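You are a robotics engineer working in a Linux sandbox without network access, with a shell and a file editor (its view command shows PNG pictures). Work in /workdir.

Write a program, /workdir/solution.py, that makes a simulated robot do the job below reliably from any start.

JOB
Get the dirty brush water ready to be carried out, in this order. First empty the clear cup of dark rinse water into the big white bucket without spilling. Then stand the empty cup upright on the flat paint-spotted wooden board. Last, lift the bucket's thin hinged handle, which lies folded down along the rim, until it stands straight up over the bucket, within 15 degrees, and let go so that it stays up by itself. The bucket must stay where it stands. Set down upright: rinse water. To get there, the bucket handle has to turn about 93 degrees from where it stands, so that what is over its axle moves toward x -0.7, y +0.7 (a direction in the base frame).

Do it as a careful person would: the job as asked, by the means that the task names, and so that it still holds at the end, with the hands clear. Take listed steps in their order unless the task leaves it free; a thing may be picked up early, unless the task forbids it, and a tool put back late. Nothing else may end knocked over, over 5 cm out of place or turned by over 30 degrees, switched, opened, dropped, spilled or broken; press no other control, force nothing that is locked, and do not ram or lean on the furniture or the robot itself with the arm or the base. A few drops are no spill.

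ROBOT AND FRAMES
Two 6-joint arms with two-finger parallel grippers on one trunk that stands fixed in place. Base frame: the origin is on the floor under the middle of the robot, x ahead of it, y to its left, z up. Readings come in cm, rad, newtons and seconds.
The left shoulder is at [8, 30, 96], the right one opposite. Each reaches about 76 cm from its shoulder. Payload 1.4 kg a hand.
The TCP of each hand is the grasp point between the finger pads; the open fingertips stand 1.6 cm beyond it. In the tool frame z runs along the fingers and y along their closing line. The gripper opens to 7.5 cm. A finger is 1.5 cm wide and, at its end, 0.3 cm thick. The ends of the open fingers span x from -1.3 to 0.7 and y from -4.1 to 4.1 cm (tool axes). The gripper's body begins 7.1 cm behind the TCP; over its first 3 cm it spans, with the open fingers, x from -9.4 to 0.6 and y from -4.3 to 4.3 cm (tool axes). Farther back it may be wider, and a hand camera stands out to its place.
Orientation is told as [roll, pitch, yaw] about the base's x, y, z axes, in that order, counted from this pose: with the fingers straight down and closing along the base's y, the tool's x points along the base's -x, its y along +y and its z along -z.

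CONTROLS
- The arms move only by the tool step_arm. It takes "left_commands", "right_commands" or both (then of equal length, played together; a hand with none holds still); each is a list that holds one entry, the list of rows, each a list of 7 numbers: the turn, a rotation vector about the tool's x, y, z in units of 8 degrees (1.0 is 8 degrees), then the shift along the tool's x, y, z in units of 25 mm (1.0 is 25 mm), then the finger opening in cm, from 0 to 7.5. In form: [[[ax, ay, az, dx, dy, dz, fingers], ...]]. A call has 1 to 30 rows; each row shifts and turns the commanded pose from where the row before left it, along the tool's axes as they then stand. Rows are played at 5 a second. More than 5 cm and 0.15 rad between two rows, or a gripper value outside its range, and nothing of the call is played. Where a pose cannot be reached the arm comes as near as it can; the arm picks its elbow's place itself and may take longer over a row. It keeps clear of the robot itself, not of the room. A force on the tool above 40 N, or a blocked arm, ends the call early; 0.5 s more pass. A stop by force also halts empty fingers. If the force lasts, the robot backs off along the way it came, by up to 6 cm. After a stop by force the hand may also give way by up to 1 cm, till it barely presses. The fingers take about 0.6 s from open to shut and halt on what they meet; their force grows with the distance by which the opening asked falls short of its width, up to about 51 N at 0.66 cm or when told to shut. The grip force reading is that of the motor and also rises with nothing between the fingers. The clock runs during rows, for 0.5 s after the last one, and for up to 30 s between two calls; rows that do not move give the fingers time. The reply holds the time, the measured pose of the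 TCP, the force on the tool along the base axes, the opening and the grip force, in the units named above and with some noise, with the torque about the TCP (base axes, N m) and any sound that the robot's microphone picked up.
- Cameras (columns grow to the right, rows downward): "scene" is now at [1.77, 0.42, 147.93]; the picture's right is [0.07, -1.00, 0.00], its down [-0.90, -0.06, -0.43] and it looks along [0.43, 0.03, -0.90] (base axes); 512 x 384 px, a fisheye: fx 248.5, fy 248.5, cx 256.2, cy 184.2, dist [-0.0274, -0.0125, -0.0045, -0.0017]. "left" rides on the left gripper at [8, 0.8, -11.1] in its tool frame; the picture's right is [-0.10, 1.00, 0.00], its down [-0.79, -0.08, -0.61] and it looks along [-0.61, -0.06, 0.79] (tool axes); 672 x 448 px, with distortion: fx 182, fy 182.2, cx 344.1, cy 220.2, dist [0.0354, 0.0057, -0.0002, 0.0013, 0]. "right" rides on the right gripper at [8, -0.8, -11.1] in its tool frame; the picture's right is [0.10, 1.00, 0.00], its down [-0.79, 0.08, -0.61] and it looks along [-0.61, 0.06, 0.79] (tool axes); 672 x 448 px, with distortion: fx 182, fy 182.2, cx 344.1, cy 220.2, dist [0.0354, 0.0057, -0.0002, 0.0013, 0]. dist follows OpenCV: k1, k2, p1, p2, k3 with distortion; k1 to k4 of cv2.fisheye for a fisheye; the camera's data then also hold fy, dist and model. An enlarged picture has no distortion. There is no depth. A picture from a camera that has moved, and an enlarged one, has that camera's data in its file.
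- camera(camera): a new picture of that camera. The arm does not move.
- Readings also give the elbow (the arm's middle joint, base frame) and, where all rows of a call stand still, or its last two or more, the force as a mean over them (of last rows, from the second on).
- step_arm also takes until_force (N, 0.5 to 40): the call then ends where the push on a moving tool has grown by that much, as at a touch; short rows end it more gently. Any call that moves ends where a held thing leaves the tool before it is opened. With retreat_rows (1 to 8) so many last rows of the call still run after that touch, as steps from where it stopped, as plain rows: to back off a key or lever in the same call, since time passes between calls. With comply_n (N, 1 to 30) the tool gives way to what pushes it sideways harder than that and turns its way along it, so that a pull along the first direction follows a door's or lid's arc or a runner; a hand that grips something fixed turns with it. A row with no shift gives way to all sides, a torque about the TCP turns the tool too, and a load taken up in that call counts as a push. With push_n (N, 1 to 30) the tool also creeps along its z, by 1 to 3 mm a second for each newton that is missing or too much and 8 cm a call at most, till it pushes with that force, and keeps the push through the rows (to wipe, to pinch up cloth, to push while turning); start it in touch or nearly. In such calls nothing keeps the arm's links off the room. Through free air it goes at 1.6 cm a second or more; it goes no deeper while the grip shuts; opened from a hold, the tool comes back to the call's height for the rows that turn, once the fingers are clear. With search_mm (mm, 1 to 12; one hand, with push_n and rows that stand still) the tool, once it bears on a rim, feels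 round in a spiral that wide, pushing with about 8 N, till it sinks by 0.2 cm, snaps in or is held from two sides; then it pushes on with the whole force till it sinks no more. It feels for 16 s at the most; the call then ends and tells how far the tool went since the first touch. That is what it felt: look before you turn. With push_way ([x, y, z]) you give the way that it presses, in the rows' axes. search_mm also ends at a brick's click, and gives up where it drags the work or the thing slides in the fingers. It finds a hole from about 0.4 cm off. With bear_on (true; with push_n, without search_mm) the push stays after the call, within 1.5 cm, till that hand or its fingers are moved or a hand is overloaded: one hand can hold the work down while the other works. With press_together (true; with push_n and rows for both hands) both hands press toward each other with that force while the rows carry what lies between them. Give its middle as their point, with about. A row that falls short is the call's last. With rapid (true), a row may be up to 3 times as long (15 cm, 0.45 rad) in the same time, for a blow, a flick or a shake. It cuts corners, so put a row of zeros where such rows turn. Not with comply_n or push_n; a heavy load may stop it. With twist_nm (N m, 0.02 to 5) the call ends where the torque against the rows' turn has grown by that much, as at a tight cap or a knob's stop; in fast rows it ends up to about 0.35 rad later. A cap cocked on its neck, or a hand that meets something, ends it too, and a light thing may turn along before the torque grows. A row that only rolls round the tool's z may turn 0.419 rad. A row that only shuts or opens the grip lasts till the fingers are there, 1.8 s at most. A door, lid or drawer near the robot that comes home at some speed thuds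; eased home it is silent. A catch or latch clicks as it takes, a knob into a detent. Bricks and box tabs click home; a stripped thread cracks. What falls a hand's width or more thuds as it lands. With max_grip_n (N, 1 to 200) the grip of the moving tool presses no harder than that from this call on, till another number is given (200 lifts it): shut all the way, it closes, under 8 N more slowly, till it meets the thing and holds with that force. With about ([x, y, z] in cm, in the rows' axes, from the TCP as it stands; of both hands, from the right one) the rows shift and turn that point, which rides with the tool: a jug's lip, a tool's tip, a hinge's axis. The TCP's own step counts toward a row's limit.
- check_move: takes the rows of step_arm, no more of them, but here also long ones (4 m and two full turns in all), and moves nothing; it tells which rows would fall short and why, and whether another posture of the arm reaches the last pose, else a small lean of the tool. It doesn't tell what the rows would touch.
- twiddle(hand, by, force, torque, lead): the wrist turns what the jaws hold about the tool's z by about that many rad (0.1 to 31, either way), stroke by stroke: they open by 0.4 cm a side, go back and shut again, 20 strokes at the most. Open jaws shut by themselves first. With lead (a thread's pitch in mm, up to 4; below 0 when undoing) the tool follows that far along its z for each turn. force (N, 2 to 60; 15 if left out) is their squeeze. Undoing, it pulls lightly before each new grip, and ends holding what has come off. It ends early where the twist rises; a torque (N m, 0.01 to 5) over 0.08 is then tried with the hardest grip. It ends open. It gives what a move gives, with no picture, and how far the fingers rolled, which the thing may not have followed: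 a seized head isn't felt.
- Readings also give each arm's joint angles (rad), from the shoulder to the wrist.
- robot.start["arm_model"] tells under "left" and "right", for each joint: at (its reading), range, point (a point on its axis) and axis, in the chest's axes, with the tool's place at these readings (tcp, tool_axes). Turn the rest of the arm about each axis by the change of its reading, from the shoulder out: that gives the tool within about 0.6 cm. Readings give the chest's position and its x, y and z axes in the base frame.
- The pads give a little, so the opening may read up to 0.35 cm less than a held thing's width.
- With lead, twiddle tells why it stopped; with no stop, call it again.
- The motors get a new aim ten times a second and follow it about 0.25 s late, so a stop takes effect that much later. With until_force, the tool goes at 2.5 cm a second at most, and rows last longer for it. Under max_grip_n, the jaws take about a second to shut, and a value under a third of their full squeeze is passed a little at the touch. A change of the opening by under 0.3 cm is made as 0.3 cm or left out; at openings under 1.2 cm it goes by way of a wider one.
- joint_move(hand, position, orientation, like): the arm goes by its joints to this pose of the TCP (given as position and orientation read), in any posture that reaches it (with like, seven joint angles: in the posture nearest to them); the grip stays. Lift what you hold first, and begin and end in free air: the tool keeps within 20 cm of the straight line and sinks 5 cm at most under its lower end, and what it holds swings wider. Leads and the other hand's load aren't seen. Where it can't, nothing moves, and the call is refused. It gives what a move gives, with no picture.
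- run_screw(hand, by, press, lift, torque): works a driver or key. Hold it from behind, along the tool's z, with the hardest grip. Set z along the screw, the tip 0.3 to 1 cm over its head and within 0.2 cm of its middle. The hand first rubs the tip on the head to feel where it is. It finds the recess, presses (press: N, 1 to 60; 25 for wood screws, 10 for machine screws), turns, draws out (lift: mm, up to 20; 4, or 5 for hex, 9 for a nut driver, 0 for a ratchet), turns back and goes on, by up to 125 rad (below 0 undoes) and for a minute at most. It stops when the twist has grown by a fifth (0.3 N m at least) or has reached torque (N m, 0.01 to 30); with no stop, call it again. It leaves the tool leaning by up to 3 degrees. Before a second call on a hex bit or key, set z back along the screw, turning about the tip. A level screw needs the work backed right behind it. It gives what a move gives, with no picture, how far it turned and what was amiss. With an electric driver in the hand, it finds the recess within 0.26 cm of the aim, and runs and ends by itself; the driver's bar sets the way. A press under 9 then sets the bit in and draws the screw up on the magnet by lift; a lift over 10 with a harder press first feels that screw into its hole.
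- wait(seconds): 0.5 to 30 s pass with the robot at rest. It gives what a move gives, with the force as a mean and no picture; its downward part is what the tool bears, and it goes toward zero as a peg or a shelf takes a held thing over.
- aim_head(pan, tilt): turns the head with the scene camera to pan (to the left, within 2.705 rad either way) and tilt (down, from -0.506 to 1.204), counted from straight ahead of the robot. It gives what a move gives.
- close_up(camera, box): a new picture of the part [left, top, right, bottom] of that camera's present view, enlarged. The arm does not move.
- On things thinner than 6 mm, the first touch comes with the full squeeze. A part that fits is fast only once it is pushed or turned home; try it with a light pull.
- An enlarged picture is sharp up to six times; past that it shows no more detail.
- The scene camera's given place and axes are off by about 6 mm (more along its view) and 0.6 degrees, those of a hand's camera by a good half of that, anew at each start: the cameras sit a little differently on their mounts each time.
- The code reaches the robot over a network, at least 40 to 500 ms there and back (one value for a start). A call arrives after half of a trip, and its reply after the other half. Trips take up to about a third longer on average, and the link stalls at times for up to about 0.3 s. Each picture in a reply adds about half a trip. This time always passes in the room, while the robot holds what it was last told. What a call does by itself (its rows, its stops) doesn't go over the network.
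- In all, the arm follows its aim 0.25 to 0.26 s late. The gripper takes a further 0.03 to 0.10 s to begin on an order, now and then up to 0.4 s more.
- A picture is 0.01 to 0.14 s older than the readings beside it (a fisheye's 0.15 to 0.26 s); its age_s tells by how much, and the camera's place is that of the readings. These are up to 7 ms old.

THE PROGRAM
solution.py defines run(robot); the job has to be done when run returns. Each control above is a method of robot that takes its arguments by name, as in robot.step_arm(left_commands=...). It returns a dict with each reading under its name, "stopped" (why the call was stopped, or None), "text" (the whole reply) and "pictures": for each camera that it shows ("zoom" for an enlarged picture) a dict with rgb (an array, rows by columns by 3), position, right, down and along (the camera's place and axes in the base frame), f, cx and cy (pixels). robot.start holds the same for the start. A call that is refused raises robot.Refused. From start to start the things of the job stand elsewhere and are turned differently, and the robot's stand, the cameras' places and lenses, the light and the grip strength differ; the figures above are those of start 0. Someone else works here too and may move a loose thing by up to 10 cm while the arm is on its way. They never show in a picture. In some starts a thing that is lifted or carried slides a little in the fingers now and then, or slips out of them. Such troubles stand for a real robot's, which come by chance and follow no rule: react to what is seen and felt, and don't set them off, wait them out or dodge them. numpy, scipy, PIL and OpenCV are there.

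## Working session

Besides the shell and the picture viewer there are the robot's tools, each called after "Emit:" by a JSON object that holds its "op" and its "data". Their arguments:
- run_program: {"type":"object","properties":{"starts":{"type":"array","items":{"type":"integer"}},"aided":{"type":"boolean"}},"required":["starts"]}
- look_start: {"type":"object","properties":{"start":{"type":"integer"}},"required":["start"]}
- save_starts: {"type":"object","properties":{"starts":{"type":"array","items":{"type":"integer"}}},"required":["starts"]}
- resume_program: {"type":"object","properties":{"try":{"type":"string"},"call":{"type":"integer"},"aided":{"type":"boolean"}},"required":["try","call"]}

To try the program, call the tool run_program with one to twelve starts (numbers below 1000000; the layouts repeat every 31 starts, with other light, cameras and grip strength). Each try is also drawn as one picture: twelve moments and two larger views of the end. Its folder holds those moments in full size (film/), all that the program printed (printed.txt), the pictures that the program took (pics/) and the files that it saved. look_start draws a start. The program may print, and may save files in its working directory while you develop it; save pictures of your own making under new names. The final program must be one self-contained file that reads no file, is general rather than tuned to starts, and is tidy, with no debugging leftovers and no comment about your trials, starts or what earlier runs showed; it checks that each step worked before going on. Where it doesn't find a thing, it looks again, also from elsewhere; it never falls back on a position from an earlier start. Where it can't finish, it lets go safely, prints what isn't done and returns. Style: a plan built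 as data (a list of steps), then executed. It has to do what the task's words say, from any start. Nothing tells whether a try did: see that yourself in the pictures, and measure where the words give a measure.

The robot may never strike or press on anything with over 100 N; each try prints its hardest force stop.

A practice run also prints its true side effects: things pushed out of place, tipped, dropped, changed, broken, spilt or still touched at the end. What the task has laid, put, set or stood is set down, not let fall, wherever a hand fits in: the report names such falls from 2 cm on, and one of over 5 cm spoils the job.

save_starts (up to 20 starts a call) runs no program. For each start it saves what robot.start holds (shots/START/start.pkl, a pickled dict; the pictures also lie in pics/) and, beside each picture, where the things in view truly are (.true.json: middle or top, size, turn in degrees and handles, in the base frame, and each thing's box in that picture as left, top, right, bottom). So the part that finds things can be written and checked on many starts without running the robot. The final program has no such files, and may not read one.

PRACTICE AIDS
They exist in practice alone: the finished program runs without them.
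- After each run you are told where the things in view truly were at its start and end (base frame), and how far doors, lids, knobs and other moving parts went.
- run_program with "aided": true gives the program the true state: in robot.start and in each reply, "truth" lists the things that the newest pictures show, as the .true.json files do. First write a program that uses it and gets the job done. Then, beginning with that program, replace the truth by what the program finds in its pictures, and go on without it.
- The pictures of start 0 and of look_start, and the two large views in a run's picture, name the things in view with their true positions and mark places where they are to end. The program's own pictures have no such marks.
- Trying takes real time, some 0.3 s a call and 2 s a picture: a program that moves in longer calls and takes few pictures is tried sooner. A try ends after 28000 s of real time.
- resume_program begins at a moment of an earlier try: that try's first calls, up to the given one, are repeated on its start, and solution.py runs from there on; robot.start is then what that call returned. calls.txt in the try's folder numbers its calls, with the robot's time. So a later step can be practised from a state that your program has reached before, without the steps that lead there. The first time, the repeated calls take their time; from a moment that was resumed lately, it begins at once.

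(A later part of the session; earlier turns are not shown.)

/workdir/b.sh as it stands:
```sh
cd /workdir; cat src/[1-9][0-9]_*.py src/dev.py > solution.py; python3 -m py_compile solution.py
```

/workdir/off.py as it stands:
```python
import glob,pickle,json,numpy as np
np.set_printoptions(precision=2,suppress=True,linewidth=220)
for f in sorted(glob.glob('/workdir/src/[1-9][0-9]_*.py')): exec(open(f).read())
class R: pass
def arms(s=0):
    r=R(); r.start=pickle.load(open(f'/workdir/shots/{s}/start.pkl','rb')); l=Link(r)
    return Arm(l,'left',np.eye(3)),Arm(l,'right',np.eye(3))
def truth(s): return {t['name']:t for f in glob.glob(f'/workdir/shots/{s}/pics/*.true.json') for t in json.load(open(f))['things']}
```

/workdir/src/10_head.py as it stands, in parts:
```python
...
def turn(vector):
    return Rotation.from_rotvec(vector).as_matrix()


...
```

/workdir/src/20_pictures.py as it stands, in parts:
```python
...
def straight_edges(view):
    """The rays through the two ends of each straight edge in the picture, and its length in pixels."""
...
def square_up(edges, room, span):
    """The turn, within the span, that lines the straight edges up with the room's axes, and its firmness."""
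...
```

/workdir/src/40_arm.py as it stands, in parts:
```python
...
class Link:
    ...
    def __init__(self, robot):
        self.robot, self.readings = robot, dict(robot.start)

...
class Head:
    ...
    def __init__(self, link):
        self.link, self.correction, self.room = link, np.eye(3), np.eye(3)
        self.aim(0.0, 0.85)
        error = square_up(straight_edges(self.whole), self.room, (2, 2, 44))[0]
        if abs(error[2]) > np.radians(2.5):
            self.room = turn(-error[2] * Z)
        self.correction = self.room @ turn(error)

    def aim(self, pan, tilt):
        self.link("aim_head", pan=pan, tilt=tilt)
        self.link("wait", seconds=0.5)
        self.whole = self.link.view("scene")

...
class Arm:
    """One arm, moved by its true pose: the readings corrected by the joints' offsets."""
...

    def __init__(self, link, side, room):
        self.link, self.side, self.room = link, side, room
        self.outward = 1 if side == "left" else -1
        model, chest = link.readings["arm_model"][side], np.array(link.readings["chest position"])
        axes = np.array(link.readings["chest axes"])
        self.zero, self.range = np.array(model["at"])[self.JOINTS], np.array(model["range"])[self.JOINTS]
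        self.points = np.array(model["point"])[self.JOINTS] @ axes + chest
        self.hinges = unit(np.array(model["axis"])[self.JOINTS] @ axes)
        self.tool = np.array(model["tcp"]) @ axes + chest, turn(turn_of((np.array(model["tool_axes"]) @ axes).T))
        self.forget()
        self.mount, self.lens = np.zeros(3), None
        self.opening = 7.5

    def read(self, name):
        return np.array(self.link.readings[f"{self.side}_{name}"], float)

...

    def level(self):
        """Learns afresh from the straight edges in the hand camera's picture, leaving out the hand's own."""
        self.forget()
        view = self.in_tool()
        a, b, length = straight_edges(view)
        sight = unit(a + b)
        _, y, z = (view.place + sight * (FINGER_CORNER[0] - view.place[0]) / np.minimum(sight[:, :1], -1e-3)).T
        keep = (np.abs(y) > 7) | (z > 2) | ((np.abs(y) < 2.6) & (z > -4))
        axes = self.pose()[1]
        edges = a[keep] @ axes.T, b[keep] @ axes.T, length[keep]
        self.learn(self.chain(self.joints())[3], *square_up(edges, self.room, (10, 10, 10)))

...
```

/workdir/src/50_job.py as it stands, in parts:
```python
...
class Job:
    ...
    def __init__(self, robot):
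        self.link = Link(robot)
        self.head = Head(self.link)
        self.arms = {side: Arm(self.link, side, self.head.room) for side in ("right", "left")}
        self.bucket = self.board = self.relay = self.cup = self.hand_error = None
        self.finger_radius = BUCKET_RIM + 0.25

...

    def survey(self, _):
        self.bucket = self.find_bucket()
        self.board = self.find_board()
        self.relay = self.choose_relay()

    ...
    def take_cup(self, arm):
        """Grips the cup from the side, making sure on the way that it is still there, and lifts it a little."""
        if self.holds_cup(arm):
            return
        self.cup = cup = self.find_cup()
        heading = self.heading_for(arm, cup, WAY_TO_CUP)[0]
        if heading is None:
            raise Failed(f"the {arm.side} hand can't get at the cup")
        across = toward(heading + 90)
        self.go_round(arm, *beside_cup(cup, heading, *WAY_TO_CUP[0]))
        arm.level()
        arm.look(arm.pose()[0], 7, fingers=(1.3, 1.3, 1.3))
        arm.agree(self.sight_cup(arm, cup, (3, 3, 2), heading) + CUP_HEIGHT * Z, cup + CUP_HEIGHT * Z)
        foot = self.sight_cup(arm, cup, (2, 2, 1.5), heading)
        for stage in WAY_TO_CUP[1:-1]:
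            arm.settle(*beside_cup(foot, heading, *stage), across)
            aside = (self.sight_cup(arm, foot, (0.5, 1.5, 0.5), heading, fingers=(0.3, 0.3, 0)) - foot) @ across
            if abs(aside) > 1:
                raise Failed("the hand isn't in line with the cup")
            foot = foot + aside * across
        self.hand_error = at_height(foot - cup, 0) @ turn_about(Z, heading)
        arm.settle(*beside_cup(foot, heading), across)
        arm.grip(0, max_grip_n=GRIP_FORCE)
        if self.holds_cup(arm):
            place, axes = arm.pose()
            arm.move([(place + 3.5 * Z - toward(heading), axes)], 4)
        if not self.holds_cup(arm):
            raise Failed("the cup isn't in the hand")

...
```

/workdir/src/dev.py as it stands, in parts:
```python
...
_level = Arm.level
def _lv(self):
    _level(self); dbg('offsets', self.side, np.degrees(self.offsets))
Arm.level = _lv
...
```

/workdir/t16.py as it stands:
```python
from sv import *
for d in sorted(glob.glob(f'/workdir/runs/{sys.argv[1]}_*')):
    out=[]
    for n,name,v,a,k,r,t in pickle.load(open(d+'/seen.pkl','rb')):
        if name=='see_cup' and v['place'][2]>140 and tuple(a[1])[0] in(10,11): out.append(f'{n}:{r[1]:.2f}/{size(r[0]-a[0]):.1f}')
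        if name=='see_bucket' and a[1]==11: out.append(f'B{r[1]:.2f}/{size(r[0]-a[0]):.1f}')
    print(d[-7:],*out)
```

```bash
cd /workdir && python3 - <<'E'
p='src/40_arm.py'; s=open(p).read()
s=s.replace('''        self.link, self.correction, self.room = link, np.eye(3), np.eye(3)
        self.aim(0.0, 0.85)
        error = square_up(straight_edges(self.whole), self.room, (2, 2, 44))[0]
        if abs(error[2]) > np.radians(2.5):
            self.room = turn(-error[2] * Z)
        self.correction = self.room @ turn(error)
''','''        self.link, self.whole, self.correction, self.room = link, None, np.eye(3), np.eye(3)

    def level(self):
        """Finds the room's axes and the camera's small turn on its mount."""
        self.aim(0.0, 0.85)
        error = square_up(straight_edges(self.whole), np.eye(3), (2, 2, 44))[0]
        self.room = turn(-error[2] * Z) if abs(error[2]) > np.radians(2.5) else np.eye(3)
        self.correction = self.room @ turn(error)
''')
s=s.replace('''    def __init__(self, link, side, room):
        self.link, self.side, self.room = link, side, room
''','''    def __init__(self, link, side):
        self.link, self.side = link, side
''')
s=s.replace("    def level(self):\n        \"\"\"Learns afresh","    def level(self, room):\n        \"\"\"Learns afresh").replace("square_up(edges, self.room, (10","square_up(edges, room, (10")
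open(p,'w').write(s)
p='src/50_job.py'; s=open(p).read()
s=s.replace("Arm(self.link, side, self.head.room)","Arm(self.link, side)").replace("arm.level()","arm.level(self.head.room)")
s=s.replace("    def survey(self, _):\n","    def survey(self, _):\n        self.head.level()\n")
open(p,'w').write(s)
p='src/dev.py'; s=open(p).read()
s=s.replace("def _lv(self):\n    _level(self);","def _lv(self, room):\n    _level(self, room);")
open(p,'w').write(s)
s=open('off.py').read().replace(",np.eye(3))",")"); open('off.py','w').write(s)
E
sh b.sh
```

```text
(no output)
```

Emit:
{"op": "run_program", "data": {"starts": [21,14,22,23,24,25,28,29,30,8], "aided": true}}

```text
start 21: the program ran to its end; ended at 359 s after 285 calls; force stops 0; side effects: none; picture: runs/022_start21/film.png
truly, at the start (base frame, cm): rinse water cup middle [48.1, -27.6, 81.0], turned -3.0 degrees; bucket middle [55.0, 2.0, 89.2], turned 45.0 degrees; drying board middle [51.0, 28.0, 76.3], turned 0.0 degrees; bucket handle middle [64.4, -7.4, 99.8], turned to 93.0 degrees (shut 93.0, open -93.0); palette lid middle [57.9, -35.3, 76.9], turned -90.0 degrees; overhead camera middle [59.6, -34.0, 102.7], turned to -35.0 degrees (shut -35.0, open 35.0); used paper towel middle [47.5, -51.0, 76.4], its own corners [[56.8, -47.1, 76.9], [40.2, -44.5, 76.0], [38.3, -55.1, 76.4], [54.8, -57.6, 76.3]], 100% lying open; corner doorway tile middle [66.5, -39.2, 78.9], turned 160.0 degrees; grey floor tile middle [68.0, 29.0, 76.4], turned -85.0 degrees; single doorway tile middle [68.0, 37.5, 78.9], turned -90.0 degrees; fine paint brush middle [63.8, -51.0, 76.3], turned 86.0 degrees; bare floor tile middle [76.5, 29.0, 76.3], turned -93.0 degrees; primed floor tile middle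 [76.5, 37.0, 76.4], turned -89.0 degrees; castle grey paint bottle cap middle [69.5, -59.5, 87.5], turned -150.0 degrees; castle grey paint bottle middle [69.5, -59.5, 81.2], turned -150.0 degrees
truly, at the end (base frame, cm): rinse water cup middle [51.3, 27.7, 81.6], turned -16.0 degrees; bucket middle [54.5, 1.2, 89.2], turned 50.0 degrees; drying board middle [51.0, 28.0, 76.3], turned 0.0 degrees; bucket handle middle [55.0, 0.8, 113.8], turned to 2.7 degrees (shut 93.0, open -93.0); used paper towel middle [47.5, -51.0, 76.4], its own corners [[56.8, -47.1, 76.9], [40.2, -44.5, 76.0], [38.3, -55.1, 76.4], [54.8, -57.6, 76.3]], 100% lying open; overhead camera middle [59.6, -34.0, 102.7], turned to -35.0 degrees (shut -35.0, open 35.0); palette lid middle [57.9, -35.3, 76.9], turned -90.0 degrees; coiled steel cable middle [45.3, -82.0, 105.7]; fine paint brush middle [63.8, -51.0, 76.3], turned 86.0 degrees
truly, parts that move: bucket handle turns from 93 (shut) to -93 (open) degrees: 93 at the start, -3.4 to 93 on the way, 2.7 at the end; overhead camera turns from -35 (shut) to 35 (open) degrees: -35 at the start, -35 to -35 on the way, -35 at the end; overhead camera record key slides from 0 (shut) to 2 (open) mm: -0 at the start, -0 to -0 on the way, -0 at the end
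pass the cup to the left hand: the right arm stopped: out of reach
pass the cup to the left hand: the right arm stopped: out of reach
stand the cup on the board: the left arm stopped: out of reach
raise the bucket's handle: the handle doesn't stay up

start 14: the program ran to its end; ended at 165 s after 136 calls; force stops 0; side effects: none; picture: runs/022_start14/film.png
truly, at the start (base frame, cm): rinse water cup middle [52.3, -37.3, 81.0], turned -59.0 degrees; bucket middle [60.0, -8.0, 89.2], turned 45.0 degrees; drying board middle [56.0, 18.0, 76.3], turned 0.0 degrees; used paper towel middle [52.5, -61.0, 76.4], its own corners [[61.8, -57.1, 76.9], [45.2, -54.5, 76.0], [43.3, -65.1, 76.4], [59.8, -67.6, 76.3]], 100% lying open; single doorway tile middle [73.0, 27.5, 78.9], turned -90.0 degrees; grey floor tile middle [73.0, 19.0, 76.4], turned -85.0 degrees; palette lid middle [62.9, -45.3, 76.9], turned -90.0 degrees; overhead camera middle [64.6, -44.0, 102.7], turned to -35.0 degrees (shut -35.0, open 35.0); fine paint brush middle [68.8, -61.0, 76.3], turned 86.0 degrees; primed floor tile middle [81.5, 27.0, 76.4], turned -89.0 degrees; corner doorway tile middle [71.5, -49.2, 78.9], turned 160.0 degrees; coiled steel cable middle [50.3, -92.0, 105.7]; bare floor tile middle [81.5, 19.0, 76.3], turned -93.0 degrees
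truly, at the end (base frame, cm): rinse water cup middle [56.8, 18.1, 81.6], turned -34.0 degrees; bucket middle [60.0, -8.0, 89.2], turned 45.0 degrees; drying board middle [56.0, 18.0, 76.3], turned 0.0 degrees; bucket handle middle [60.3, -8.3, 113.8], turned to 1.9 degrees (shut 93.0, open -93.0); overhead camera middle [64.6, -44.0, 102.7], turned to -35.0 degrees (shut -35.0, open 35.0); used paper towel middle [52.5, -61.0, 76.4], its own corners [[61.8, -57.1, 76.9], [45.2, -54.5, 76.0], [43.3, -65.1, 76.4], [59.8, -67.6, 76.3]], 100% lying open; palette lid middle [62.9, -45.3, 76.9], turned -90.0 degrees
truly, parts that move: overhead camera turns from -35 (shut) to 35 (open) degrees: -35 at the start, -35 to -35 on the way, -35 at the end; bucket handle turns from 93 (shut) to -93 (open) degrees: 93 at the start, 1.9 to 93 on the way, 1.9 at the end; overhead camera record key slides from 0 (shut) to 2 (open) mm: -0 at the start, -0 to -0 on the way, -0 at the end

start 22: the program ran to its end; ended at 194 s after 136 calls; force stops 0; side effects: none; picture: runs/022_start22/film.png
truly, at the start (base frame, cm): rinse water cup middle [46.1, -37.9, 81.0], turned -32.0 degrees; bucket middle [55.0, -3.0, 89.2], turned 45.0 degrees; drying board middle [51.0, 23.0, 76.3], turned 0.0 degrees; bucket handle middle [64.4, -12.4, 99.8], turned to 93.0 degrees (shut 93.0, open -93.0); used paper towel middle [47.5, -56.0, 76.4], its own corners [[56.8, -52.1, 76.9], [40.2, -49.5, 76.0], [38.3, -60.1, 76.4], [54.8, -62.6, 76.3]], 100% lying open; single doorway tile middle [68.0, 32.5, 78.9], turned -90.0 degrees; grey floor tile middle [68.0, 24.0, 76.4], turned -85.0 degrees; palette lid middle [57.9, -40.3, 76.9], turned -90.0 degrees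; fine paint brush middle [63.8, -56.0, 76.3], turned 86.0 degrees; coiled steel cable middle [45.3, -87.0, 105.7]; overhead camera middle [59.6, -39.0, 102.7], turned to -35.0 degrees (shut -35.0, open 35.0); primed floor tile middle [76.5, 32.0, 76.4], turned -89.0 degrees; bare floor tile middle [76.5, 24.0, 76.3], turned -93.0 degrees; corner doorway tile middle [66.5, -44.2, 78.9], turned 160.0 degrees; castle grey paint bottle cap middle [69.5, -64.5, 87.5], turned -150.0 degrees; castle grey paint bottle middle [69.5, -64.5, 81.2], turned -150.0 degrees
truly, at the end (base frame, cm): rinse water cup middle [51.7, 22.7, 81.6], turned -20.0 degrees; bucket middle [55.0, -3.0, 89.2], turned 45.0 degrees; drying board middle [51.8, 22.9, 76.3], turned 0.0 degrees; bucket handle middle [54.7, -2.7, 113.8], turned to -1.6 degrees (shut 93.0, open -93.0); overhead camera middle [59.6, -39.0, 102.7], turned to -35.0 degrees (shut -35.0, open 35.0); used paper towel middle [47.5, -56.0, 76.4], its own corners [[56.8, -52.1, 76.9], [40.2, -49.5, 76.0], [38.3, -60.1, 76.4], [54.8, -62.6, 76.3]], 100% lying open; palette lid middle [57.9, -40.3, 76.9], turned -90.0 degrees; coiled steel cable middle [45.3, -87.0, 105.7]
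truly, parts that move: bucket handle turns from 93 (shut) to -93 (open) degrees: 93 at the start, -1.6 to 93 on the way, -1.6 at the end; overhead camera turns from -35 (shut) to 35 (open) degrees: -35 at the start, -35 to -35 on the way, -35 at the end; overhead camera record key slides from 0 (shut) to 2 (open) mm: -0 at the start, -0 to -0 on the way, -0 at the end

start 23: the program ran to its end; ended at 153 s after 139 calls; force stops 0; side effects: none; picture: runs/022_start23/film.png
truly, at the start (base frame, cm): rinse water cup middle [47.0, -35.0, 81.0], turned -69.0 degrees; bucket middle [55.0, 2.0, 89.2], turned 45.0 degrees; drying board middle [51.0, 28.0, 76.3], turned 0.0 degrees; bucket handle middle [64.4, -7.4, 99.8], turned to 93.0 degrees (shut 93.0, open -93.0); used paper towel middle [47.5, -51.0, 76.4], its own corners [[56.8, -47.1, 76.9], [40.2, -44.5, 76.0], [38.3, -55.1, 76.4], [54.8, -57.6, 76.3]], 100% lying open; grey floor tile middle [68.0, 29.0, 76.4], turned -85.0 degrees; single doorway tile middle [68.0, 37.5, 78.9], turned -90.0 degrees; fine paint brush middle [63.8, -51.0, 76.3], turned 86.0 degrees; palette lid middle [57.9, -35.3, 76.9], turned -90.0 degrees; coiled steel cable middle [45.3, -82.0, 105.7]; overhead camera middle [59.6, -34.0, 102.7], turned to -35.0 degrees (shut -35.0, open 35.0); castle grey paint bottle cap middle [69.5, -59.5, 87.5], turned -150.0 degrees; castle grey paint bottle middle [69.5, -59.5, 81.2], turned -150.0 degrees; bare floor tile middle [76.5, 29.0, 76.3], turned -93.0 degrees; corner doorway tile middle [66.5, -39.2, 78.9], turned 160.0 degrees; primed floor tile middle [76.5, 37.0, 76.4], turned -89.0 degrees
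truly, at the end (base frame, cm): rinse water cup middle [51.3, 27.5, 81.6], turned -44.0 degrees; bucket middle [55.0, 2.0, 89.2], turned 45.0 degrees; drying board middle [51.0, 28.0, 76.3], turned 0.0 degrees; bucket handle middle [54.9, 2.1, 113.8], turned to -0.8 degrees (shut 93.0, open -93.0); used paper towel middle [47.5, -51.0, 76.4], its own corners [[56.8, -47.1, 76.9], [40.2, -44.5, 76.0], [38.3, -55.1, 76.4], [54.8, -57.6, 76.3]], 100% lying open; overhead camera middle [59.6, -34.0, 102.7], turned to -35.0 degrees (shut -35.0, open 35.0); palette lid middle [57.9, -35.3, 76.9], turned -90.0 degrees; coiled steel cable middle [45.3, -82.0, 105.7]; fine paint brush middle [63.8, -51.0, 76.3], turned 86.0 degrees
truly, parts that move: bucket handle turns from 93 (shut) to -93 (open) degrees: 93 at the start, -0.8 to 93 on the way, -0.8 at the end; overhead camera turns from -35 (shut) to 35 (open) degrees: -35 at the start, -35 to -35 on the way, -35 at the end; overhead camera record key slides from 0 (shut) to 2 (open) mm: -0 at the start, -0 to -0 on the way, -0 at the end

start 24: the program ran to its end; ended at 155 s after 137 calls; force stops 0; side effects: none; picture: runs/022_start24/film.png
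truly, at the start (base frame, cm): rinse water cup middle [55.3, -31.0, 81.0], turned -54.0 degrees; bucket middle [55.0, -3.0, 89.2], turned 45.0 degrees; drying board middle [51.0, 23.0, 76.3], turned 0.0 degrees; bucket handle middle [64.4, -12.4, 99.8], turned to 93.0 degrees (shut 93.0, open -93.0); used paper towel middle [47.5, -56.0, 76.4], its own corners [[56.8, -52.1, 76.9], [40.2, -49.5, 76.0], [38.3, -60.1, 76.4], [54.8, -62.6, 76.3]], 100% lying open; single doorway tile middle [68.0, 32.5, 78.9], turned -90.0 degrees; grey floor tile middle [68.0, 24.0, 76.4], turned -85.0 degrees; palette lid middle [57.9, -40.3, 76.9], turned -90.0 degrees; fine paint brush middle [63.8, -56.0, 76.3], turned 86.0 degrees; overhead camera middle [59.6, -39.0, 102.7], turned to -35.0 degrees (shut -35.0, open 35.0); coiled steel cable middle [45.3, -87.0, 105.7]; primed floor tile middle [76.5, 32.0, 76.4], turned -89.0 degrees; bare floor tile middle [76.5, 24.0, 76.3], turned -93.0 degrees; corner doorway tile middle [66.5, -44.2, 78.9], turned 160.0 degrees; castle grey paint bottle cap middle [69.5, -64.5, 87.5], turned -150.0 degrees; castle grey paint bottle middle [69.5, -64.5, 81.2], turned -150.0 degrees
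truly, at the end (base frame, cm): rinse water cup middle [51.9, 22.4, 81.6], turned -42.0 degrees; bucket middle [55.0, -3.0, 89.2], turned 45.0 degrees; drying board middle [51.0, 23.0, 76.3], turned 0.0 degrees; bucket handle middle [55.4, -3.4, 113.8], turned to 2.7 degrees (shut 93.0, open -93.0); overhead camera middle [59.6, -39.0, 102.7], turned to -35.0 degrees (shut -35.0, open 35.0); used paper towel middle [47.5, -56.0, 76.4], its own corners [[56.8, -52.1, 76.9], [40.2, -49.5, 76.0], [38.3, -60.1, 76.4], [54.8, -62.6, 76.3]], 100% lying open; palette lid middle [57.9, -40.3, 76.9], turned -90.0 degrees; coiled steel cable middle [45.3, -87.0, 105.7]
truly, parts that move: bucket handle turns from 93 (shut) to -93 (open) degrees: 93 at the start, 2.7 to 93 on the way, 2.7 at the end; overhead camera turns from -35 (shut) to 35 (open) degrees: -35 at the start, -35 to -35 on the way, -35 at the end; overhead camera record key slides from 0 (shut) to 2 (open) mm: -0 at the start, -0 to -0 on the way, -0 at the end

start 25: the program ran to its end; ended at 151 s after 138 calls; force stops 0; side effects: none; picture: runs/022_start25/film.png
truly, at the start (base frame, cm): rinse water cup middle [48.8, -35.0, 81.0], turned -11.0 degrees; bucket middle [55.0, -3.0, 89.2], turned 45.0 degrees; drying board middle [51.0, 23.0, 76.3], turned 0.0 degrees; used paper towel middle [47.5, -56.0, 76.4], its own corners [[56.8, -52.1, 76.9], [40.2, -49.5, 76.0], [38.3, -60.1, 76.4], [54.8, -62.6, 76.3]], 100% lying open; single doorway tile middle [68.0, 32.5, 78.9], turned -90.0 degrees; grey floor tile middle [68.0, 24.0, 76.4], turned -85.0 degrees; palette lid middle [57.9, -40.3, 76.9], turned -90.0 degrees; fine paint brush middle [63.8, -56.0, 76.3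], turned 86.0 degrees; overhead camera middle [59.6, -39.0, 102.7], turned to -35.0 degrees (shut -35.0, open 35.0); coiled steel cable middle [45.3, -87.0, 105.7]; primed floor tile middle [76.5, 32.0, 76.4], turned -89.0 degrees; bare floor tile middle [76.5, 24.0, 76.3], turned -93.0 degrees; corner doorway tile middle [66.5, -44.2, 78.9], turned 160.0 degrees; castle grey paint bottle middle [69.5, -64.5, 81.2], turned -150.0 degrees; red basecoat brush middle [76.5, 41.8, 76.4], turned 5.0 degrees
truly, at the end (base frame, cm): rinse water cup middle [51.5, 22.9, 81.6], turned 7.0 degrees; bucket middle [55.0, -3.0, 89.2], turned 45.0 degrees; drying board middle [51.0, 23.0, 76.3], turned 0.0 degrees; bucket handle middle [54.9, -2.9, 113.8], turned to -0.8 degrees (shut 93.0, open -93.0); overhead camera middle [59.6, -39.0, 102.7], turned to -35.0 degrees (shut -35.0, open 35.0); used paper towel middle [47.5, -56.0, 76.4], its own corners [[56.8, -52.1, 76.9], [40.2, -49.5, 76.0], [38.3, -60.1, 76.4], [54.8, -62.6, 76.3]], 100% lying open; palette lid middle [57.9, -40.3, 76.9], turned -90.0 degrees; coiled steel cable middle [45.3, -87.0, 105.7]
truly, parts that move: overhead camera turns from -35 (shut) to 35 (open) degrees: -35 at the start, -35 to -35 on the way, -35 at the end; bucket handle turns from 93 (shut) to -93 (open) degrees: 93 at the start, -0.8 to 93 on the way, -0.8 at the end; overhead camera record key slides from 0 (shut) to 2 (open) mm: -0 at the start, -0 to -0 on the way, -0 at the end

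start 28: the program ran to its end; ended at 96 s after 85 calls; force stops 0; side effects: none; picture: runs/022_start28/film.png
truly, at the start (base frame, cm): rinse water cup middle [41.5, -35.3, 81.0], turned -174.0 degrees; bucket middle [50.0, -3.0, 89.2], turned 45.0 degrees; drying board middle [46.0, 23.0, 76.3], turned 0.0 degrees; bucket handle middle [59.4, -12.4, 99.8], turned to 93.0 degrees (shut 93.0, open -93.0); palette lid middle [52.9, -40.3, 76.9], turned -90.0 degrees; single doorway tile middle [63.0, 32.5, 78.9], turned -90.0 degrees; grey floor tile middle [63.0, 24.0, 76.4], turned -85.0 degrees; used paper towel middle [42.5, -56.0, 76.4], its own corners [[51.8, -52.1, 76.9], [35.2, -49.5, 76.0], [33.3, -60.1, 76.4], [49.8, -62.6, 76.3]], 100% lying open; primed floor tile middle [71.5, 32.0, 76.4], turned -89.0 degrees; fine paint brush middle [58.8, -56.0, 76.3], turned 86.0 degrees; bare floor tile middle [71.5, 24.0, 76.3], turned -93.0 degrees; castle grey paint bottle cap middle [64.5, -64.5, 87.5], turned -150.0 degrees; brown paint pot lid middle [81.5, 33.8, 79.9], turned -90.0 degrees; black ink pot lid middle [81.5, 25.0, 79.9], turned -90.0 degrees; castle grey paint bottle middle [64.5, -64.5, 81.2], turned -150.0 degrees; black ink pot middle [81.5, 25.0, 78.0], turned -90.0 degrees
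truly, at the end (base frame, cm): rinse water cup middle [40.9, 12.5, 81.0], turned -169.0 degrees; bucket middle [50.0, -3.0, 89.2], turned 45.0 degrees; drying board middle [46.0, 23.0, 76.3], turned 0.0 degrees; bucket handle middle [59.4, -12.4, 99.8], turned to 93.0 degrees (shut 93.0, open -93.0); overhead camera middle [54.6, -39.0, 102.7], turned to -35.0 degrees (shut -35.0, open 35.0); used paper towel middle [42.5, -56.0, 76.4], its own corners [[51.8, -52.1, 76.9], [35.2, -49.5, 76.0], [33.3, -60.1, 76.4], [49.8, -62.6, 76.3]], 100% lying open; palette lid middle [52.9, -40.3, 76.9], turned -90.0 degrees; corner doorway tile middle [61.5, -44.2, 78.9], turned 160.0 degrees; fine paint brush middle [58.8, -56.0, 76.3], turned 86.0 degrees; coiled steel cable middle [40.3, -87.0, 105.7]; castle grey paint bottle cap middle [64.5, -64.5, 87.5], turned -150.0 degrees; single doorway tile middle [63.0, 32.5, 78.9], turned -90.0 degrees
truly, parts that move: bucket handle turns from 93 (shut) to -93 (open) degrees: 93 at the start, 93 to 93 on the way, 93 at the end; overhead camera turns from -35 (shut) to 35 (open) degrees: -35 at the start, -35 to -35 on the way, -35 at the end; overhead camera record key slides from 0 (shut) to 2 (open) mm: -0 at the start, -0 to -0 on the way, -0 at the end
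pass the cup to the left hand: the right arm stopped: out of reach
withdraw: the right arm stopped: out of reach
pass the cup to the left hand: the right hand can't get at the cup
withdraw: the right arm stopped: out of reach
pass the cup to the left hand: the right hand can't get at the cup
withdraw: the right arm stopped: out of reach
pass the cup to the left hand: the right hand can't get at the cup
withdraw: the right arm stopped: out of reach
Not done: pass the cup to the left hand; stand the cup on the board; raise the bucket's handle

start 29: the program ran to its end; ended at 208 s after 195 calls; force stops 0; side effects: none; picture: runs/022_start29/film.png
truly, at the start (base frame, cm): rinse water cup middle [45.6, -35.6, 81.0], turned 176.0 degrees; bucket middle [55.0, -3.0, 89.2], turned 45.0 degrees; drying board middle [51.0, 23.0, 76.3], turned 0.0 degrees; used paper towel middle [47.5, -56.0, 76.4], its own corners [[56.8, -52.1, 76.9], [40.2, -49.5, 76.0], [38.3, -60.1, 76.4], [54.8, -62.6, 76.3]], 100% lying open; single doorway tile middle [68.0, 32.5, 78.9], turned -90.0 degrees; grey floor tile middle [68.0, 24.0, 76.4], turned -85.0 degrees; palette lid middle [57.9, -40.3, 76.9], turned -90.0 degrees; fine paint brush middle [63.8, -56.0, 76.3], turned 86.0 degrees; coiled steel cable middle [45.3, -87.0, 105.7]; overhead camera middle [59.6, -39.0, 102.7], turned to -35.0 degrees (shut -35.0, open 35.0); primed floor tile middle [76.5, 32.0, 76.4], turned -89.0 degrees; bare floor tile middle [76.5, 24.0, 76.3], turned -93.0 degrees; corner doorway tile middle [66.5, -44.2, 78.9], turned 160.0 degrees; red basecoat brush middle [76.5, 41.8, 76.4], turned 5.0 degrees; castle grey paint bottle middle [69.5, -64.5, 81.2], turned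 -150.0 degrees
truly, at the end (base frame, cm): rinse water cup middle [51.3, 22.4, 81.6], turned -134.0 degrees; bucket middle [55.0, -3.0, 89.2], turned 45.0 degrees; drying board middle [51.0, 23.0, 76.3], turned 0.0 degrees; bucket handle middle [64.4, -12.4, 99.8], turned to 93.0 degrees (shut 93.0, open -93.0); overhead camera middle [59.6, -39.0, 102.7], turned to -35.0 degrees (shut -35.0, open 35.0); used paper towel middle [47.5, -56.0, 76.4], its own corners [[56.8, -52.1, 76.9], [40.2, -49.5, 76.0], [38.3, -60.1, 76.4], [54.8, -62.6, 76.3]], 100% lying open; palette lid middle [57.9, -40.3, 76.9], turned -90.0 degrees
truly, parts that move: overhead camera turns from -35 (shut) to 35 (open) degrees: -35 at the start, -35 to -35 on the way, -35 at the end; bucket handle turns from 93 (shut) to -93 (open) degrees: 93 at the start, 93 to 93 on the way, 93 at the end; overhead camera record key slides from 0 (shut) to 2 (open) mm: -0 at the start, -0 to -0 on the way, -0 at the end
stand the cup on the board: the cup has moved
stand the cup on the board: the left arm stopped: out of reach
stand the cup on the board: the left arm stopped: out of reach
stand the cup on the board: the left arm stopped: out of reach
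Not done: stand the cup on the board; raise the bucket's handle

start 30: the program ran to its end; ended at 197 s after 139 calls; force stops 0; side effects: none; picture: runs/022_start30/film.png
truly, at the start (base frame, cm): rinse water cup middle [47.8, -30.6, 81.0], turned -75.0 degrees; bucket middle [55.0, -3.0, 89.2], turned 45.0 degrees; drying board middle [51.0, 23.0, 76.3], turned 0.0 degrees; bucket handle middle [64.4, -12.4, 99.8], turned to 93.0 degrees (shut 93.0, open -93.0); palette lid middle [57.9, -40.3, 76.9], turned -90.0 degrees; overhead camera middle [59.6, -39.0, 102.7], turned to -35.0 degrees (shut -35.0, open 35.0); used paper towel middle [47.5, -56.0, 76.4], its own corners [[56.8, -52.1, 76.9], [40.2, -49.5, 76.0], [38.3, -60.1, 76.4], [54.8, -62.6, 76.3]], 100% lying open; single doorway tile middle [68.0, 32.5, 78.9], turned -90.0 degrees; grey floor tile middle [68.0, 24.0, 76.4], turned -85.0 degrees; fine paint brush middle [63.8, -56.0, 76.3], turned 86.0 degrees; primed floor tile middle [76.5, 32.0, 76.4], turned -89.0 degrees; bare floor tile middle [76.5, 24.0, 76.3], turned -93.0 degrees; red basecoat brush middle [76.5, 41.8, 76.4], turned 5.0 degrees
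truly, at the end (base frame, cm): rinse water cup middle [51.7, 22.9, 81.6], turned -68.0 degrees; bucket middle [55.0, -3.0, 89.2], turned 45.0 degrees; drying board middle [51.0, 23.0, 76.3], turned 0.0 degrees; bucket handle middle [54.5, -2.5, 113.8], turned to -2.8 degrees (shut 93.0, open -93.0); overhead camera middle [59.6, -39.0, 102.7], turned to -35.0 degrees (shut -35.0, open 35.0); used paper towel middle [47.5, -56.0, 76.4], its own corners [[56.8, -52.1, 76.9], [40.2, -49.5, 76.0], [38.3, -60.1, 76.4], [54.8, -62.6, 76.3]], 100% lying open; palette lid middle [57.9, -40.3, 76.9], turned -90.0 degrees; coiled steel cable middle [45.3, -87.0, 105.7]; fine paint brush middle [63.8, -56.0, 76.3], turned 86.0 degrees
truly, parts that move: bucket handle turns from 93 (shut) to -93 (open) degrees: 93 at the start, -2.8 to 93 on the way, -2.8 at the end; overhead camera turns from -35 (shut) to 35 (open) degrees: -35 at the start, -35 to -35 on the way, -35 at the end; overhead camera record key slides from 0 (shut) to 2 (open) mm: -0 at the start, -0 to -0 on the way, -0 at the end

start 8: the program ran to its end; ended at 213 s after 210 calls; force stops 0; side effects: none; picture: runs/022_start8/film.png
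truly, at the start (base frame, cm): rinse water cup middle [55.0, -24.7, 81.0], turned -93.0 degrees; bucket middle [50.0, 2.0, 89.2], turned 45.0 degrees; drying board middle [46.0, 28.0, 76.3], turned 0.0 degrees; bucket handle middle [59.4, -7.4, 99.8], turned to 93.0 degrees (shut 93.0, open -93.0); palette lid middle [52.9, -35.3, 76.9], turned -90.0 degrees; grey floor tile middle [63.0, 29.0, 76.4], turned -85.0 degrees; used paper towel middle [42.5, -51.0, 76.4], its own corners [[51.8, -47.1, 76.9], [35.2, -44.5, 76.0], [33.3, -55.1, 76.4], [49.8, -57.6, 76.3]], 100% lying open; single doorway tile middle [63.0, 37.5, 78.9], turned -90.0 degrees; overhead camera middle [54.6, -34.0, 102.7], turned to -35.0 degrees (shut -35.0, open 35.0); bare floor tile middle [71.5, 29.0, 76.3], turned -93.0 degrees; corner doorway tile middle [61.5, -39.2, 78.9], turned 160.0 degrees; primed floor tile middle [71.5, 37.0, 76.4], turned -89.0 degrees; fine paint brush middle [58.8, -51.0, 76.3], turned 86.0 degrees; yellow stippling brush middle [70.2, 52.6, 76.4], turned -6.0 degrees; black ink pot lid middle [81.5, 30.0, 79.9], turned -90.0 degrees; black ink pot middle [81.5, 30.0, 78.0], turned -90.0 degrees
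truly, at the end (base frame, cm): rinse water cup middle [48.9, 27.3, 81.6], turned -72.0 degrees; bucket middle [50.0, 2.0, 89.2], turned 45.0 degrees; drying board middle [46.0, 28.0, 76.3], turned 0.0 degrees; bucket handle middle [59.4, -7.4, 99.8], turned to 93.0 degrees (shut 93.0, open -93.0); overhead camera middle [54.6, -34.0, 102.7], turned to -35.0 degrees (shut -35.0, open 35.0); used paper towel middle [42.5, -51.0, 76.4], its own corners [[51.8, -47.1, 76.9], [35.2, -44.5, 76.0], [33.3, -55.1, 76.4], [49.8, -57.6, 76.3]], 100% lying open; palette lid middle [52.9, -35.3, 76.9], turned -90.0 degrees; coiled steel cable middle [40.3, -82.0, 105.7]; fine paint brush middle [58.8, -51.0, 76.3], turned 86.0 degrees; corner doorway tile middle [61.5, -39.2, 78.9], turned 160.0 degrees; single doorway tile middle [63.0, 37.5, 78.9], turned -90.0 degrees; castle grey paint bottle cap middle [64.5, -59.5, 87.5], turned -150.0 degrees; grey floor tile middle [63.0, 29.0, 76.4], turned -85.0 degrees; castle grey paint bottle middle [64.5, -59.5, 81.2], turned -150.0 degrees
truly, parts that move: bucket handle turns from 93 (shut) to -93 (open) degrees: 93 at the start, 93 to 93 on the way, 93 at the end; overhead camera turns from -35 (shut) to 35 (open) degrees: -35 at the start, -35 to -35 on the way, -35 at the end; overhead camera record key slides from 0 (shut) to 2 (open) mm: -0 at the start, -0 to -0 on the way, -0 at the end
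stand the cup on the board: the cup isn't on the middle of the board
stand the cup on the board: the left arm stopped: out of reach
stand the cup on the board: the left hand's camera doesn't show the cup
stand the cup on the board: the cup isn't on the middle of the board
Not done: stand the cup on the board; raise the bucket's handle
```

```bash
cd /workdir && for r in 022_start28 022_start29; do sed 's/  */ /g; s/\[ /[/g' runs/$r/dbg.txt | grep -m1 -B16 -A3 "FAILED.*reach" | grep -v "\] held" | cut -c1-200; echo; done; sed 's/  */ /g; s/\[ /[/g' runs/022_start8/dbg.txt | awk '/== put_on_board/{f++} /== withdraw/{if(f)exit} f' | grep -v "\] held" | cut -c1-130
```

```text
[50 65s] r 5 p [38.54, 13.09, 85.07] F [-2.1, -4.5, 2.1] g 6.68 6.4 q [1.13 0.8 1.45 0.3 2.48 0.92] 
[51 66s] r 1 p [38.46, 12.98, 84.46] F [0.6, 0.5, 2.2] g 6.68 6.2 q [1.13 0.81 1.47 0.28 2.48 0.92] 
[52 66s] see_cup [37.21 13.1 80.04] 0.17 T:cup c=[39.2, 12.7, 85.0] t=18 y=-152.0
[53 68s] r 2 p [38.31, 12.97, 83.42] F [-0.5, -3.4, 1.2] g 6.68 6.8 q [1.13 0.83 1.47 0.27 2.46 0.91] 
[54 69s] r 2 p [38.4, 12.99, 82.67] F [-2.6, -1.7, 1.3] g 6.68 6.4 q [1.13 0.84 1.47 0.26 2.46 0.91] 
[55 70s] r 2 p [38.33, 13.06, 81.85] F [0.4, 0.5, 1.8] g 6.68 6.5 q [1.13 0.85 1.5 0.2 2.45 0.91] 
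[56 71s] r 2 p [38.33, 12.92, 81.0] F [-1.3, -1.6, 1.9] g 6.68 6.1 q [1.13 0.87 1.5 0.19 2.46 0.9 ] 
[57 72s] r 2 p [38.52, 12.91, 80.95] F [-2.3, -4.8, 3.8] g 6.68 6.4 q [1.13 0.87 1.5 0.18 2.47 0.91] 
[58 73s] r 2 p [38.93, 12.97, 80.83] F [-3.2, -8.6, 6.9] g 6.68 6.0 q [1.12 0.89 1.5 0.15 2.48 0.9 ] 
[59 73s] see_cup [38.34 12.92 77.06] 0.16 T:cup c=[39.3, 12.6, 81.5] t=15 y=-153.0
[59 73s] == withdraw right
[60 75s] r 2 p [38.54, 12.98, 79.59] F [-0.9, -1.0, 2.3] g 7.49 0.1 q [1.12 0.9 1.5 0.15 2.46 0.9 ] 
[61 76s] r 10 p [32.55, 13.07, 80.51] F [1.4, 4.2, -1.3] g 7.49 0.1 q [1.24 0.84 1.54 0.34 2.49 1.08] 
[61 76s] TEXT right hand out of reach, approached as far as the arm can: row 5 (row 5: the arm would meet the robot's body; short by 1.7 cm and 0.0 rad)
[61 76s] FAILED the right arm stopped: out of reach
[61 76s] == withdraw right
[62 78s] r 8 p [32.39, 12.63, 82.58] F [0.6, 0.0, -2.5] g 7.49 0.1 q [1.24 0.79 1.53 0.42 2.49 1.08] 
[62 78s] TEXT right hand out of reach, approached as far as the arm can: row 3 (row 3: the arm would meet the robot's body; short by 1.6 cm and 0.0 rad)

[105 117s] l 5 p [51.61, 21.96, 87.06] F [-5.3, 1.2, 2.0] g 6.7 6.7 q [0.19 0.33 2.34 -0.61 1.6 -0.02] 
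[106 117s] see_cup [51. 21.68 80.44] 0.24 T:cup c=[51.2, 22.4, 85.7] t=0 y=-141.0
[107 117s] see_board [50.32 22.31 76.6 ] 0.68 T:board c=[51.0, 23.0, 76.3] t=0 y=0.0
[108 119s] l 2 p [51.81, 21.87, 86.44] F [-1.1, 1.0, 1.7] g 6.7 6.4 q [0.19 0.35 2.34 -0.64 1.6 -0.02] 
[109 120s] l 2 p [51.83, 21.87, 85.85] F [1.0, 0.1, 3.4] g 6.7 6.8 q [0.19 0.37 2.34 -0.68 1.61 -0.02] 
[110 121s] l 2 p [51.55, 22.04, 84.99] F [-1.3, -0.2, 0.3] g 6.7 6.5 q [0.19 0.39 2.36 -0.69 1.61 -0.02] 
[111 122s] l 2 p [51.48, 21.83, 84.01] F [-3.2, 0.3, 4.1] g 6.7 6.8 q [0.19 0.43 2.36 -0.73 1.61 -0.02] 
[112 123s] l 2 p [51.57, 21.92, 83.25] F [0.7, 0.7, 2.9] g 6.7 6.1 q [0.19 0.46 2.36 -0.76 1.6 -0.02] 
[113 124s] l 2 p [52.01, 21.86, 82.98] F [0.4, 0.4, 3.1] g 6.7 6.2 q [0.19 0.49 2.37 -0.82 1.6 -0.02] 
[114 125s] l 2 p [52.1, 21.86, 82.97] F [-1.2, -0.8, 3.5] g 6.7 6.5 q [0.19 0.5 2.37 -0.84 1.6 -0.02] 
[115 125s] see_cup [51.22 21.62 76.36] 0.22 T:cup c=[51.6, 22.2, 81.6] t=1 y=-141.0
[115 125s] == withdraw left
[116 126s] l 2 p [52.25, 21.81, 83.23] F [0.1, -0.6, -0.8] g 7.49 0.1 q [0.19 0.49 2.37 -0.85 1.61 -0.02] 
[116 126s] TEXT left hand out of reach, approached as far as the arm can: row 1 (row 1: the arm can't take that pose from this posture; short by 0.0 cm and 0.07 rad)
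[116 126s] FAILED the left arm stopped: out of reach
[116 126s] == withdraw left
[117 129s] l 10 p [40.84, 23.76, 91.65] F [-0.1, 0.3, -4.4] g 7.49 0.2 q [0.2 -0.23 2.71 -0.44 1.61 -0.02] 
[118 133s] l 14 p [28.29, 45.76, 102.98] F [-0.7, -1.3, -3.4] g 7.49 0.1 q [-0.6 -0.8 2.46 0.39 1.58 -0.03] 

[85 100s] == put_on_board left
[86 102s] l 7 p [46.68, 26.19, 88.38] F [-6.1, 1.5, 0.9] g 6.71 7.8 q [0.09 0.12 2.59 -0.72 1.58 0. ] 
[87 102s] see_cup [44.95 26.14 80.4 ] 0.31 T:cup c=[46.8, 26.4, 85.5] t=1 y=-65.0
[88 102s] see_board [45.13 27.26 76.6 ] 0.65 T:board c=[46.0, 28.0, 76.3] t=0 y=0.0
[89 104s] l 2 p [46.95, 26.52, 87.42] F [-4.4, -0.4, 1.3] g 6.71 8.6 q [0.09 0.17 2.59 -0.74 1.59 0.01] 
[90 105s] l 2 p [47.06, 26.35, 86.5] F [-1.9, -0.1, 2.9] g 6.71 8.5 q [0.1 0.21 2.59 -0.79 1.59 0.01] 
[91 106s] l 2 p [47.61, 26.21, 86.05] F [0.7, -0.9, 2.5] g 6.71 8.2 q [0.1 0.26 2.59 -0.87 1.59 0.01] 
[92 107s] l 2 p [47.22, 26.27, 85.23] F [-0.4, -0.5, 2.4] g 6.71 8.2 q [0.1 0.28 2.61 -0.89 1.59 0.01] 
[93 108s] l 2 p [47.0, 26.28, 84.41] F [-0.4, 1.2, 2.5] g 6.71 8.1 q [0.1 0.31 2.61 -0.92 1.6 0.01] 
[94 109s] l 2 p [47.6, 26.15, 84.37] F [-2.1, 1.1, 6.9] g 6.71 8.4 q [0.1 0.35 2.61 -0.99 1.59 0.01] 
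[95 110s] l 2 p [47.7, 26.28, 84.31] F [-4.5, -0.7, 6.5] g 6.71 8.1 q [0.09 0.36 2.61 -1. 1.59 0.01] 
[96 110s] see_cup [46.12 25.94 77.11] 0.25 T:cup c=[47.9, 26.3, 81.6] t=1 y=-64.0
```

```bash
cd /workdir && python3 t16.py 022; sed 's/  */ /g; s/\[ /[/g' runs/022_start8/dbg.txt | awk '/== take_cup left/{f++} /== put_on_board/{if(f)exit} f' | grep -v " 76\. \] 0\.[012]" | sed 's/ F \[[^]]*\] g [0-9.]* [0-9.]*//; s/ t=0 y=.*//' | tail -n +5 | cut -c1-130; grep -h -m2 "check_move" runs/*/texts.txt | cut -c1-500 | head -3
```

```text
start14 21:0.32/0.0 23:0.33/0.0 27:0.22/0.0 31:0.20/0.1 74:0.40/0.0 76:0.40/0.0 80:0.27/0.0 83:0.22/0.1
start21 21:0.53/0.0 23:0.54/0.0 27:0.36/0.1 31:0.30/0.0 73:0.17/10.0 75:0.18/10.0 80:0.22/0.0 88:0.20/0.1 122:0.19/11.6 124:0.19/11.6 128:0.16/0.1 134:0.23/0.1 163:0.44/0.0 165:0.43/0.0 169:0.32/0.0 173:0.22/0.1 203:0.32/0.1 205:0.32/0.1 208:0.28/0.1 212:0.23/0.1
start22 21:0.48/0.1 23:0.48/0.1 26:0.32/0.1 29:0.35/0.1 71:0.51/0.1 73:0.50/0.1 76:0.43/0.1 80:0.32/0.1
start23 21:0.52/0.0 23:0.52/0.0 26:0.33/0.0 30:0.31/0.1 72:0.47/0.0 74:0.47/0.0 77:0.47/0.0 82:0.36/0.0
start24 21:0.39/0.0 23:0.39/0.0 27:0.27/0.1 30:0.24/0.1 73:0.43/0.0 75:0.44/0.0 78:0.34/0.0 82:0.25/0.1
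start25 21:0.34/0.1 23:0.34/0.1 26:0.27/0.0 30:0.28/0.1 71:0.45/0.0 73:0.45/0.0 78:0.36/0.0 82:0.29/0.0
start28 21:0.24/0.1 23:0.24/0.1 28:0.18/0.1 31:0.17/8.7
start29 21:0.51/0.1 23:0.51/0.1 27:0.33/0.1 30:0.35/0.1 72:0.44/0.0 74:0.44/0.0 77:0.47/4.0 90:0.48/0.0 92:0.47/0.0 96:0.47/0.0 100:0.37/0.0 129:0.42/0.0 131:0.43/0.0 134:0.27/0.1 138:0.22/0.1 167:0.41/0.0 169:0.42/0.0 172:0.23/0.1 176:0.21/0.1
start30 21:0.55/0.0 23:0.55/0.0 28:0.36/0.0 33:0.29/0.0 74:0.45/0.1 76:0.45/0.1 80:0.38/0.0 85:0.27/0.1
_start8 21:0.51/0.1 23:0.51/0.1 27:0.32/0.1 30:0.28/0.0 73:0.45/0.0 75:0.45/0.0 79:0.45/0.0 82:0.32/0.1 117:0.37/0.0 119:0.37/0.0 122:0.25/0.1 126:0.24/0.1 155:0.35/0.1 157:0.35/0.1 161:0.29/0.1 164:0.25/0.1 177:0.29/0.1 179:0.29/0.1 182:0.22/0.1 186:0.21/0.1
[67 80s] see_cup [39.49 17.01 76. ] 0.46 T:cup c=[40.0, 17.2, 81.0]
[68 86s] l 14 p [29.19, 24.81, 95.13] q [-0.15 -0.81 2.7 0.38 0.91 -0.47] 
[69 86s] offsets left [0.09 0.28 0.28 5.59 0.99 0.2 ]
[71 86s] mount [0.21 0.01 -0.09] 
[72 86s] mount [0.21 0.01 -0.09] UNCHANGED
[73 86s] see_cup [39.53 17.03 76. ] 0.45 T:cup c=[40.0, 17.2, 81.0]
[73 86s] see_cup [37.77 17.33 76.54] 0.24 T:cup c=[40.0, 17.2, 81.0]
[73 86s] agree [1.72 -0.33 -0.54] [0.79 2.07 0.8 2.46 1.5 0.9 ]
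[74 86s] mount [0.21 0.01 -0.09] UNCHANGED
[75 86s] see_cup [39.53 17.03 76. ] 0.45 T:cup c=[40.0, 17.2, 81.0]
[76 90s] l 5 p [33.63, 22.57, 90.66] q [-0.01 -0.51 2.91 -0.32 1. -0.37] 
[77 90s] l 1 p [33.03, 22.45, 90.07] q [-0. -0.52 2.93 -0.32 1. -0.37] 
[78 90s] mount [0.09 0.14 -0.15] 
[79 90s] see_cup [39.53 17.03 76. ] 0.45 T:cup c=[40.0, 17.2, 81.0]
[79 90s] see_cup [38.02 16.89 76.91] 0.28 T:cup c=[40.0, 17.2, 81.0]
[80 93s] l 6 p [35.82, 19.6, 84.06] q [0.14 0.11 2.97 -1.03 1.12 -0.28] 
[81 93s] mount [0.31 0.03 -0.04] 
[82 93s] see_cup [39.58 17.02 76. ] 0.32 T:cup c=[40.0, 17.2, 81.0]
[83 96s] l 5 p [40.57, 15.4, 83.65] q [0.27 0.28 2.74 -1. 1.23 -0.2 ] 
[84 98s] l 2 p [40.64, 15.36, 83.65] q [0.27 0.28 2.74 -0.99 1.23 -0.2 ] 
[85 100s] l 5 p [39.81, 15.8, 86.87] q [0.27 0.06 2.74 -0.76 1.23 -0.2 ] 
```

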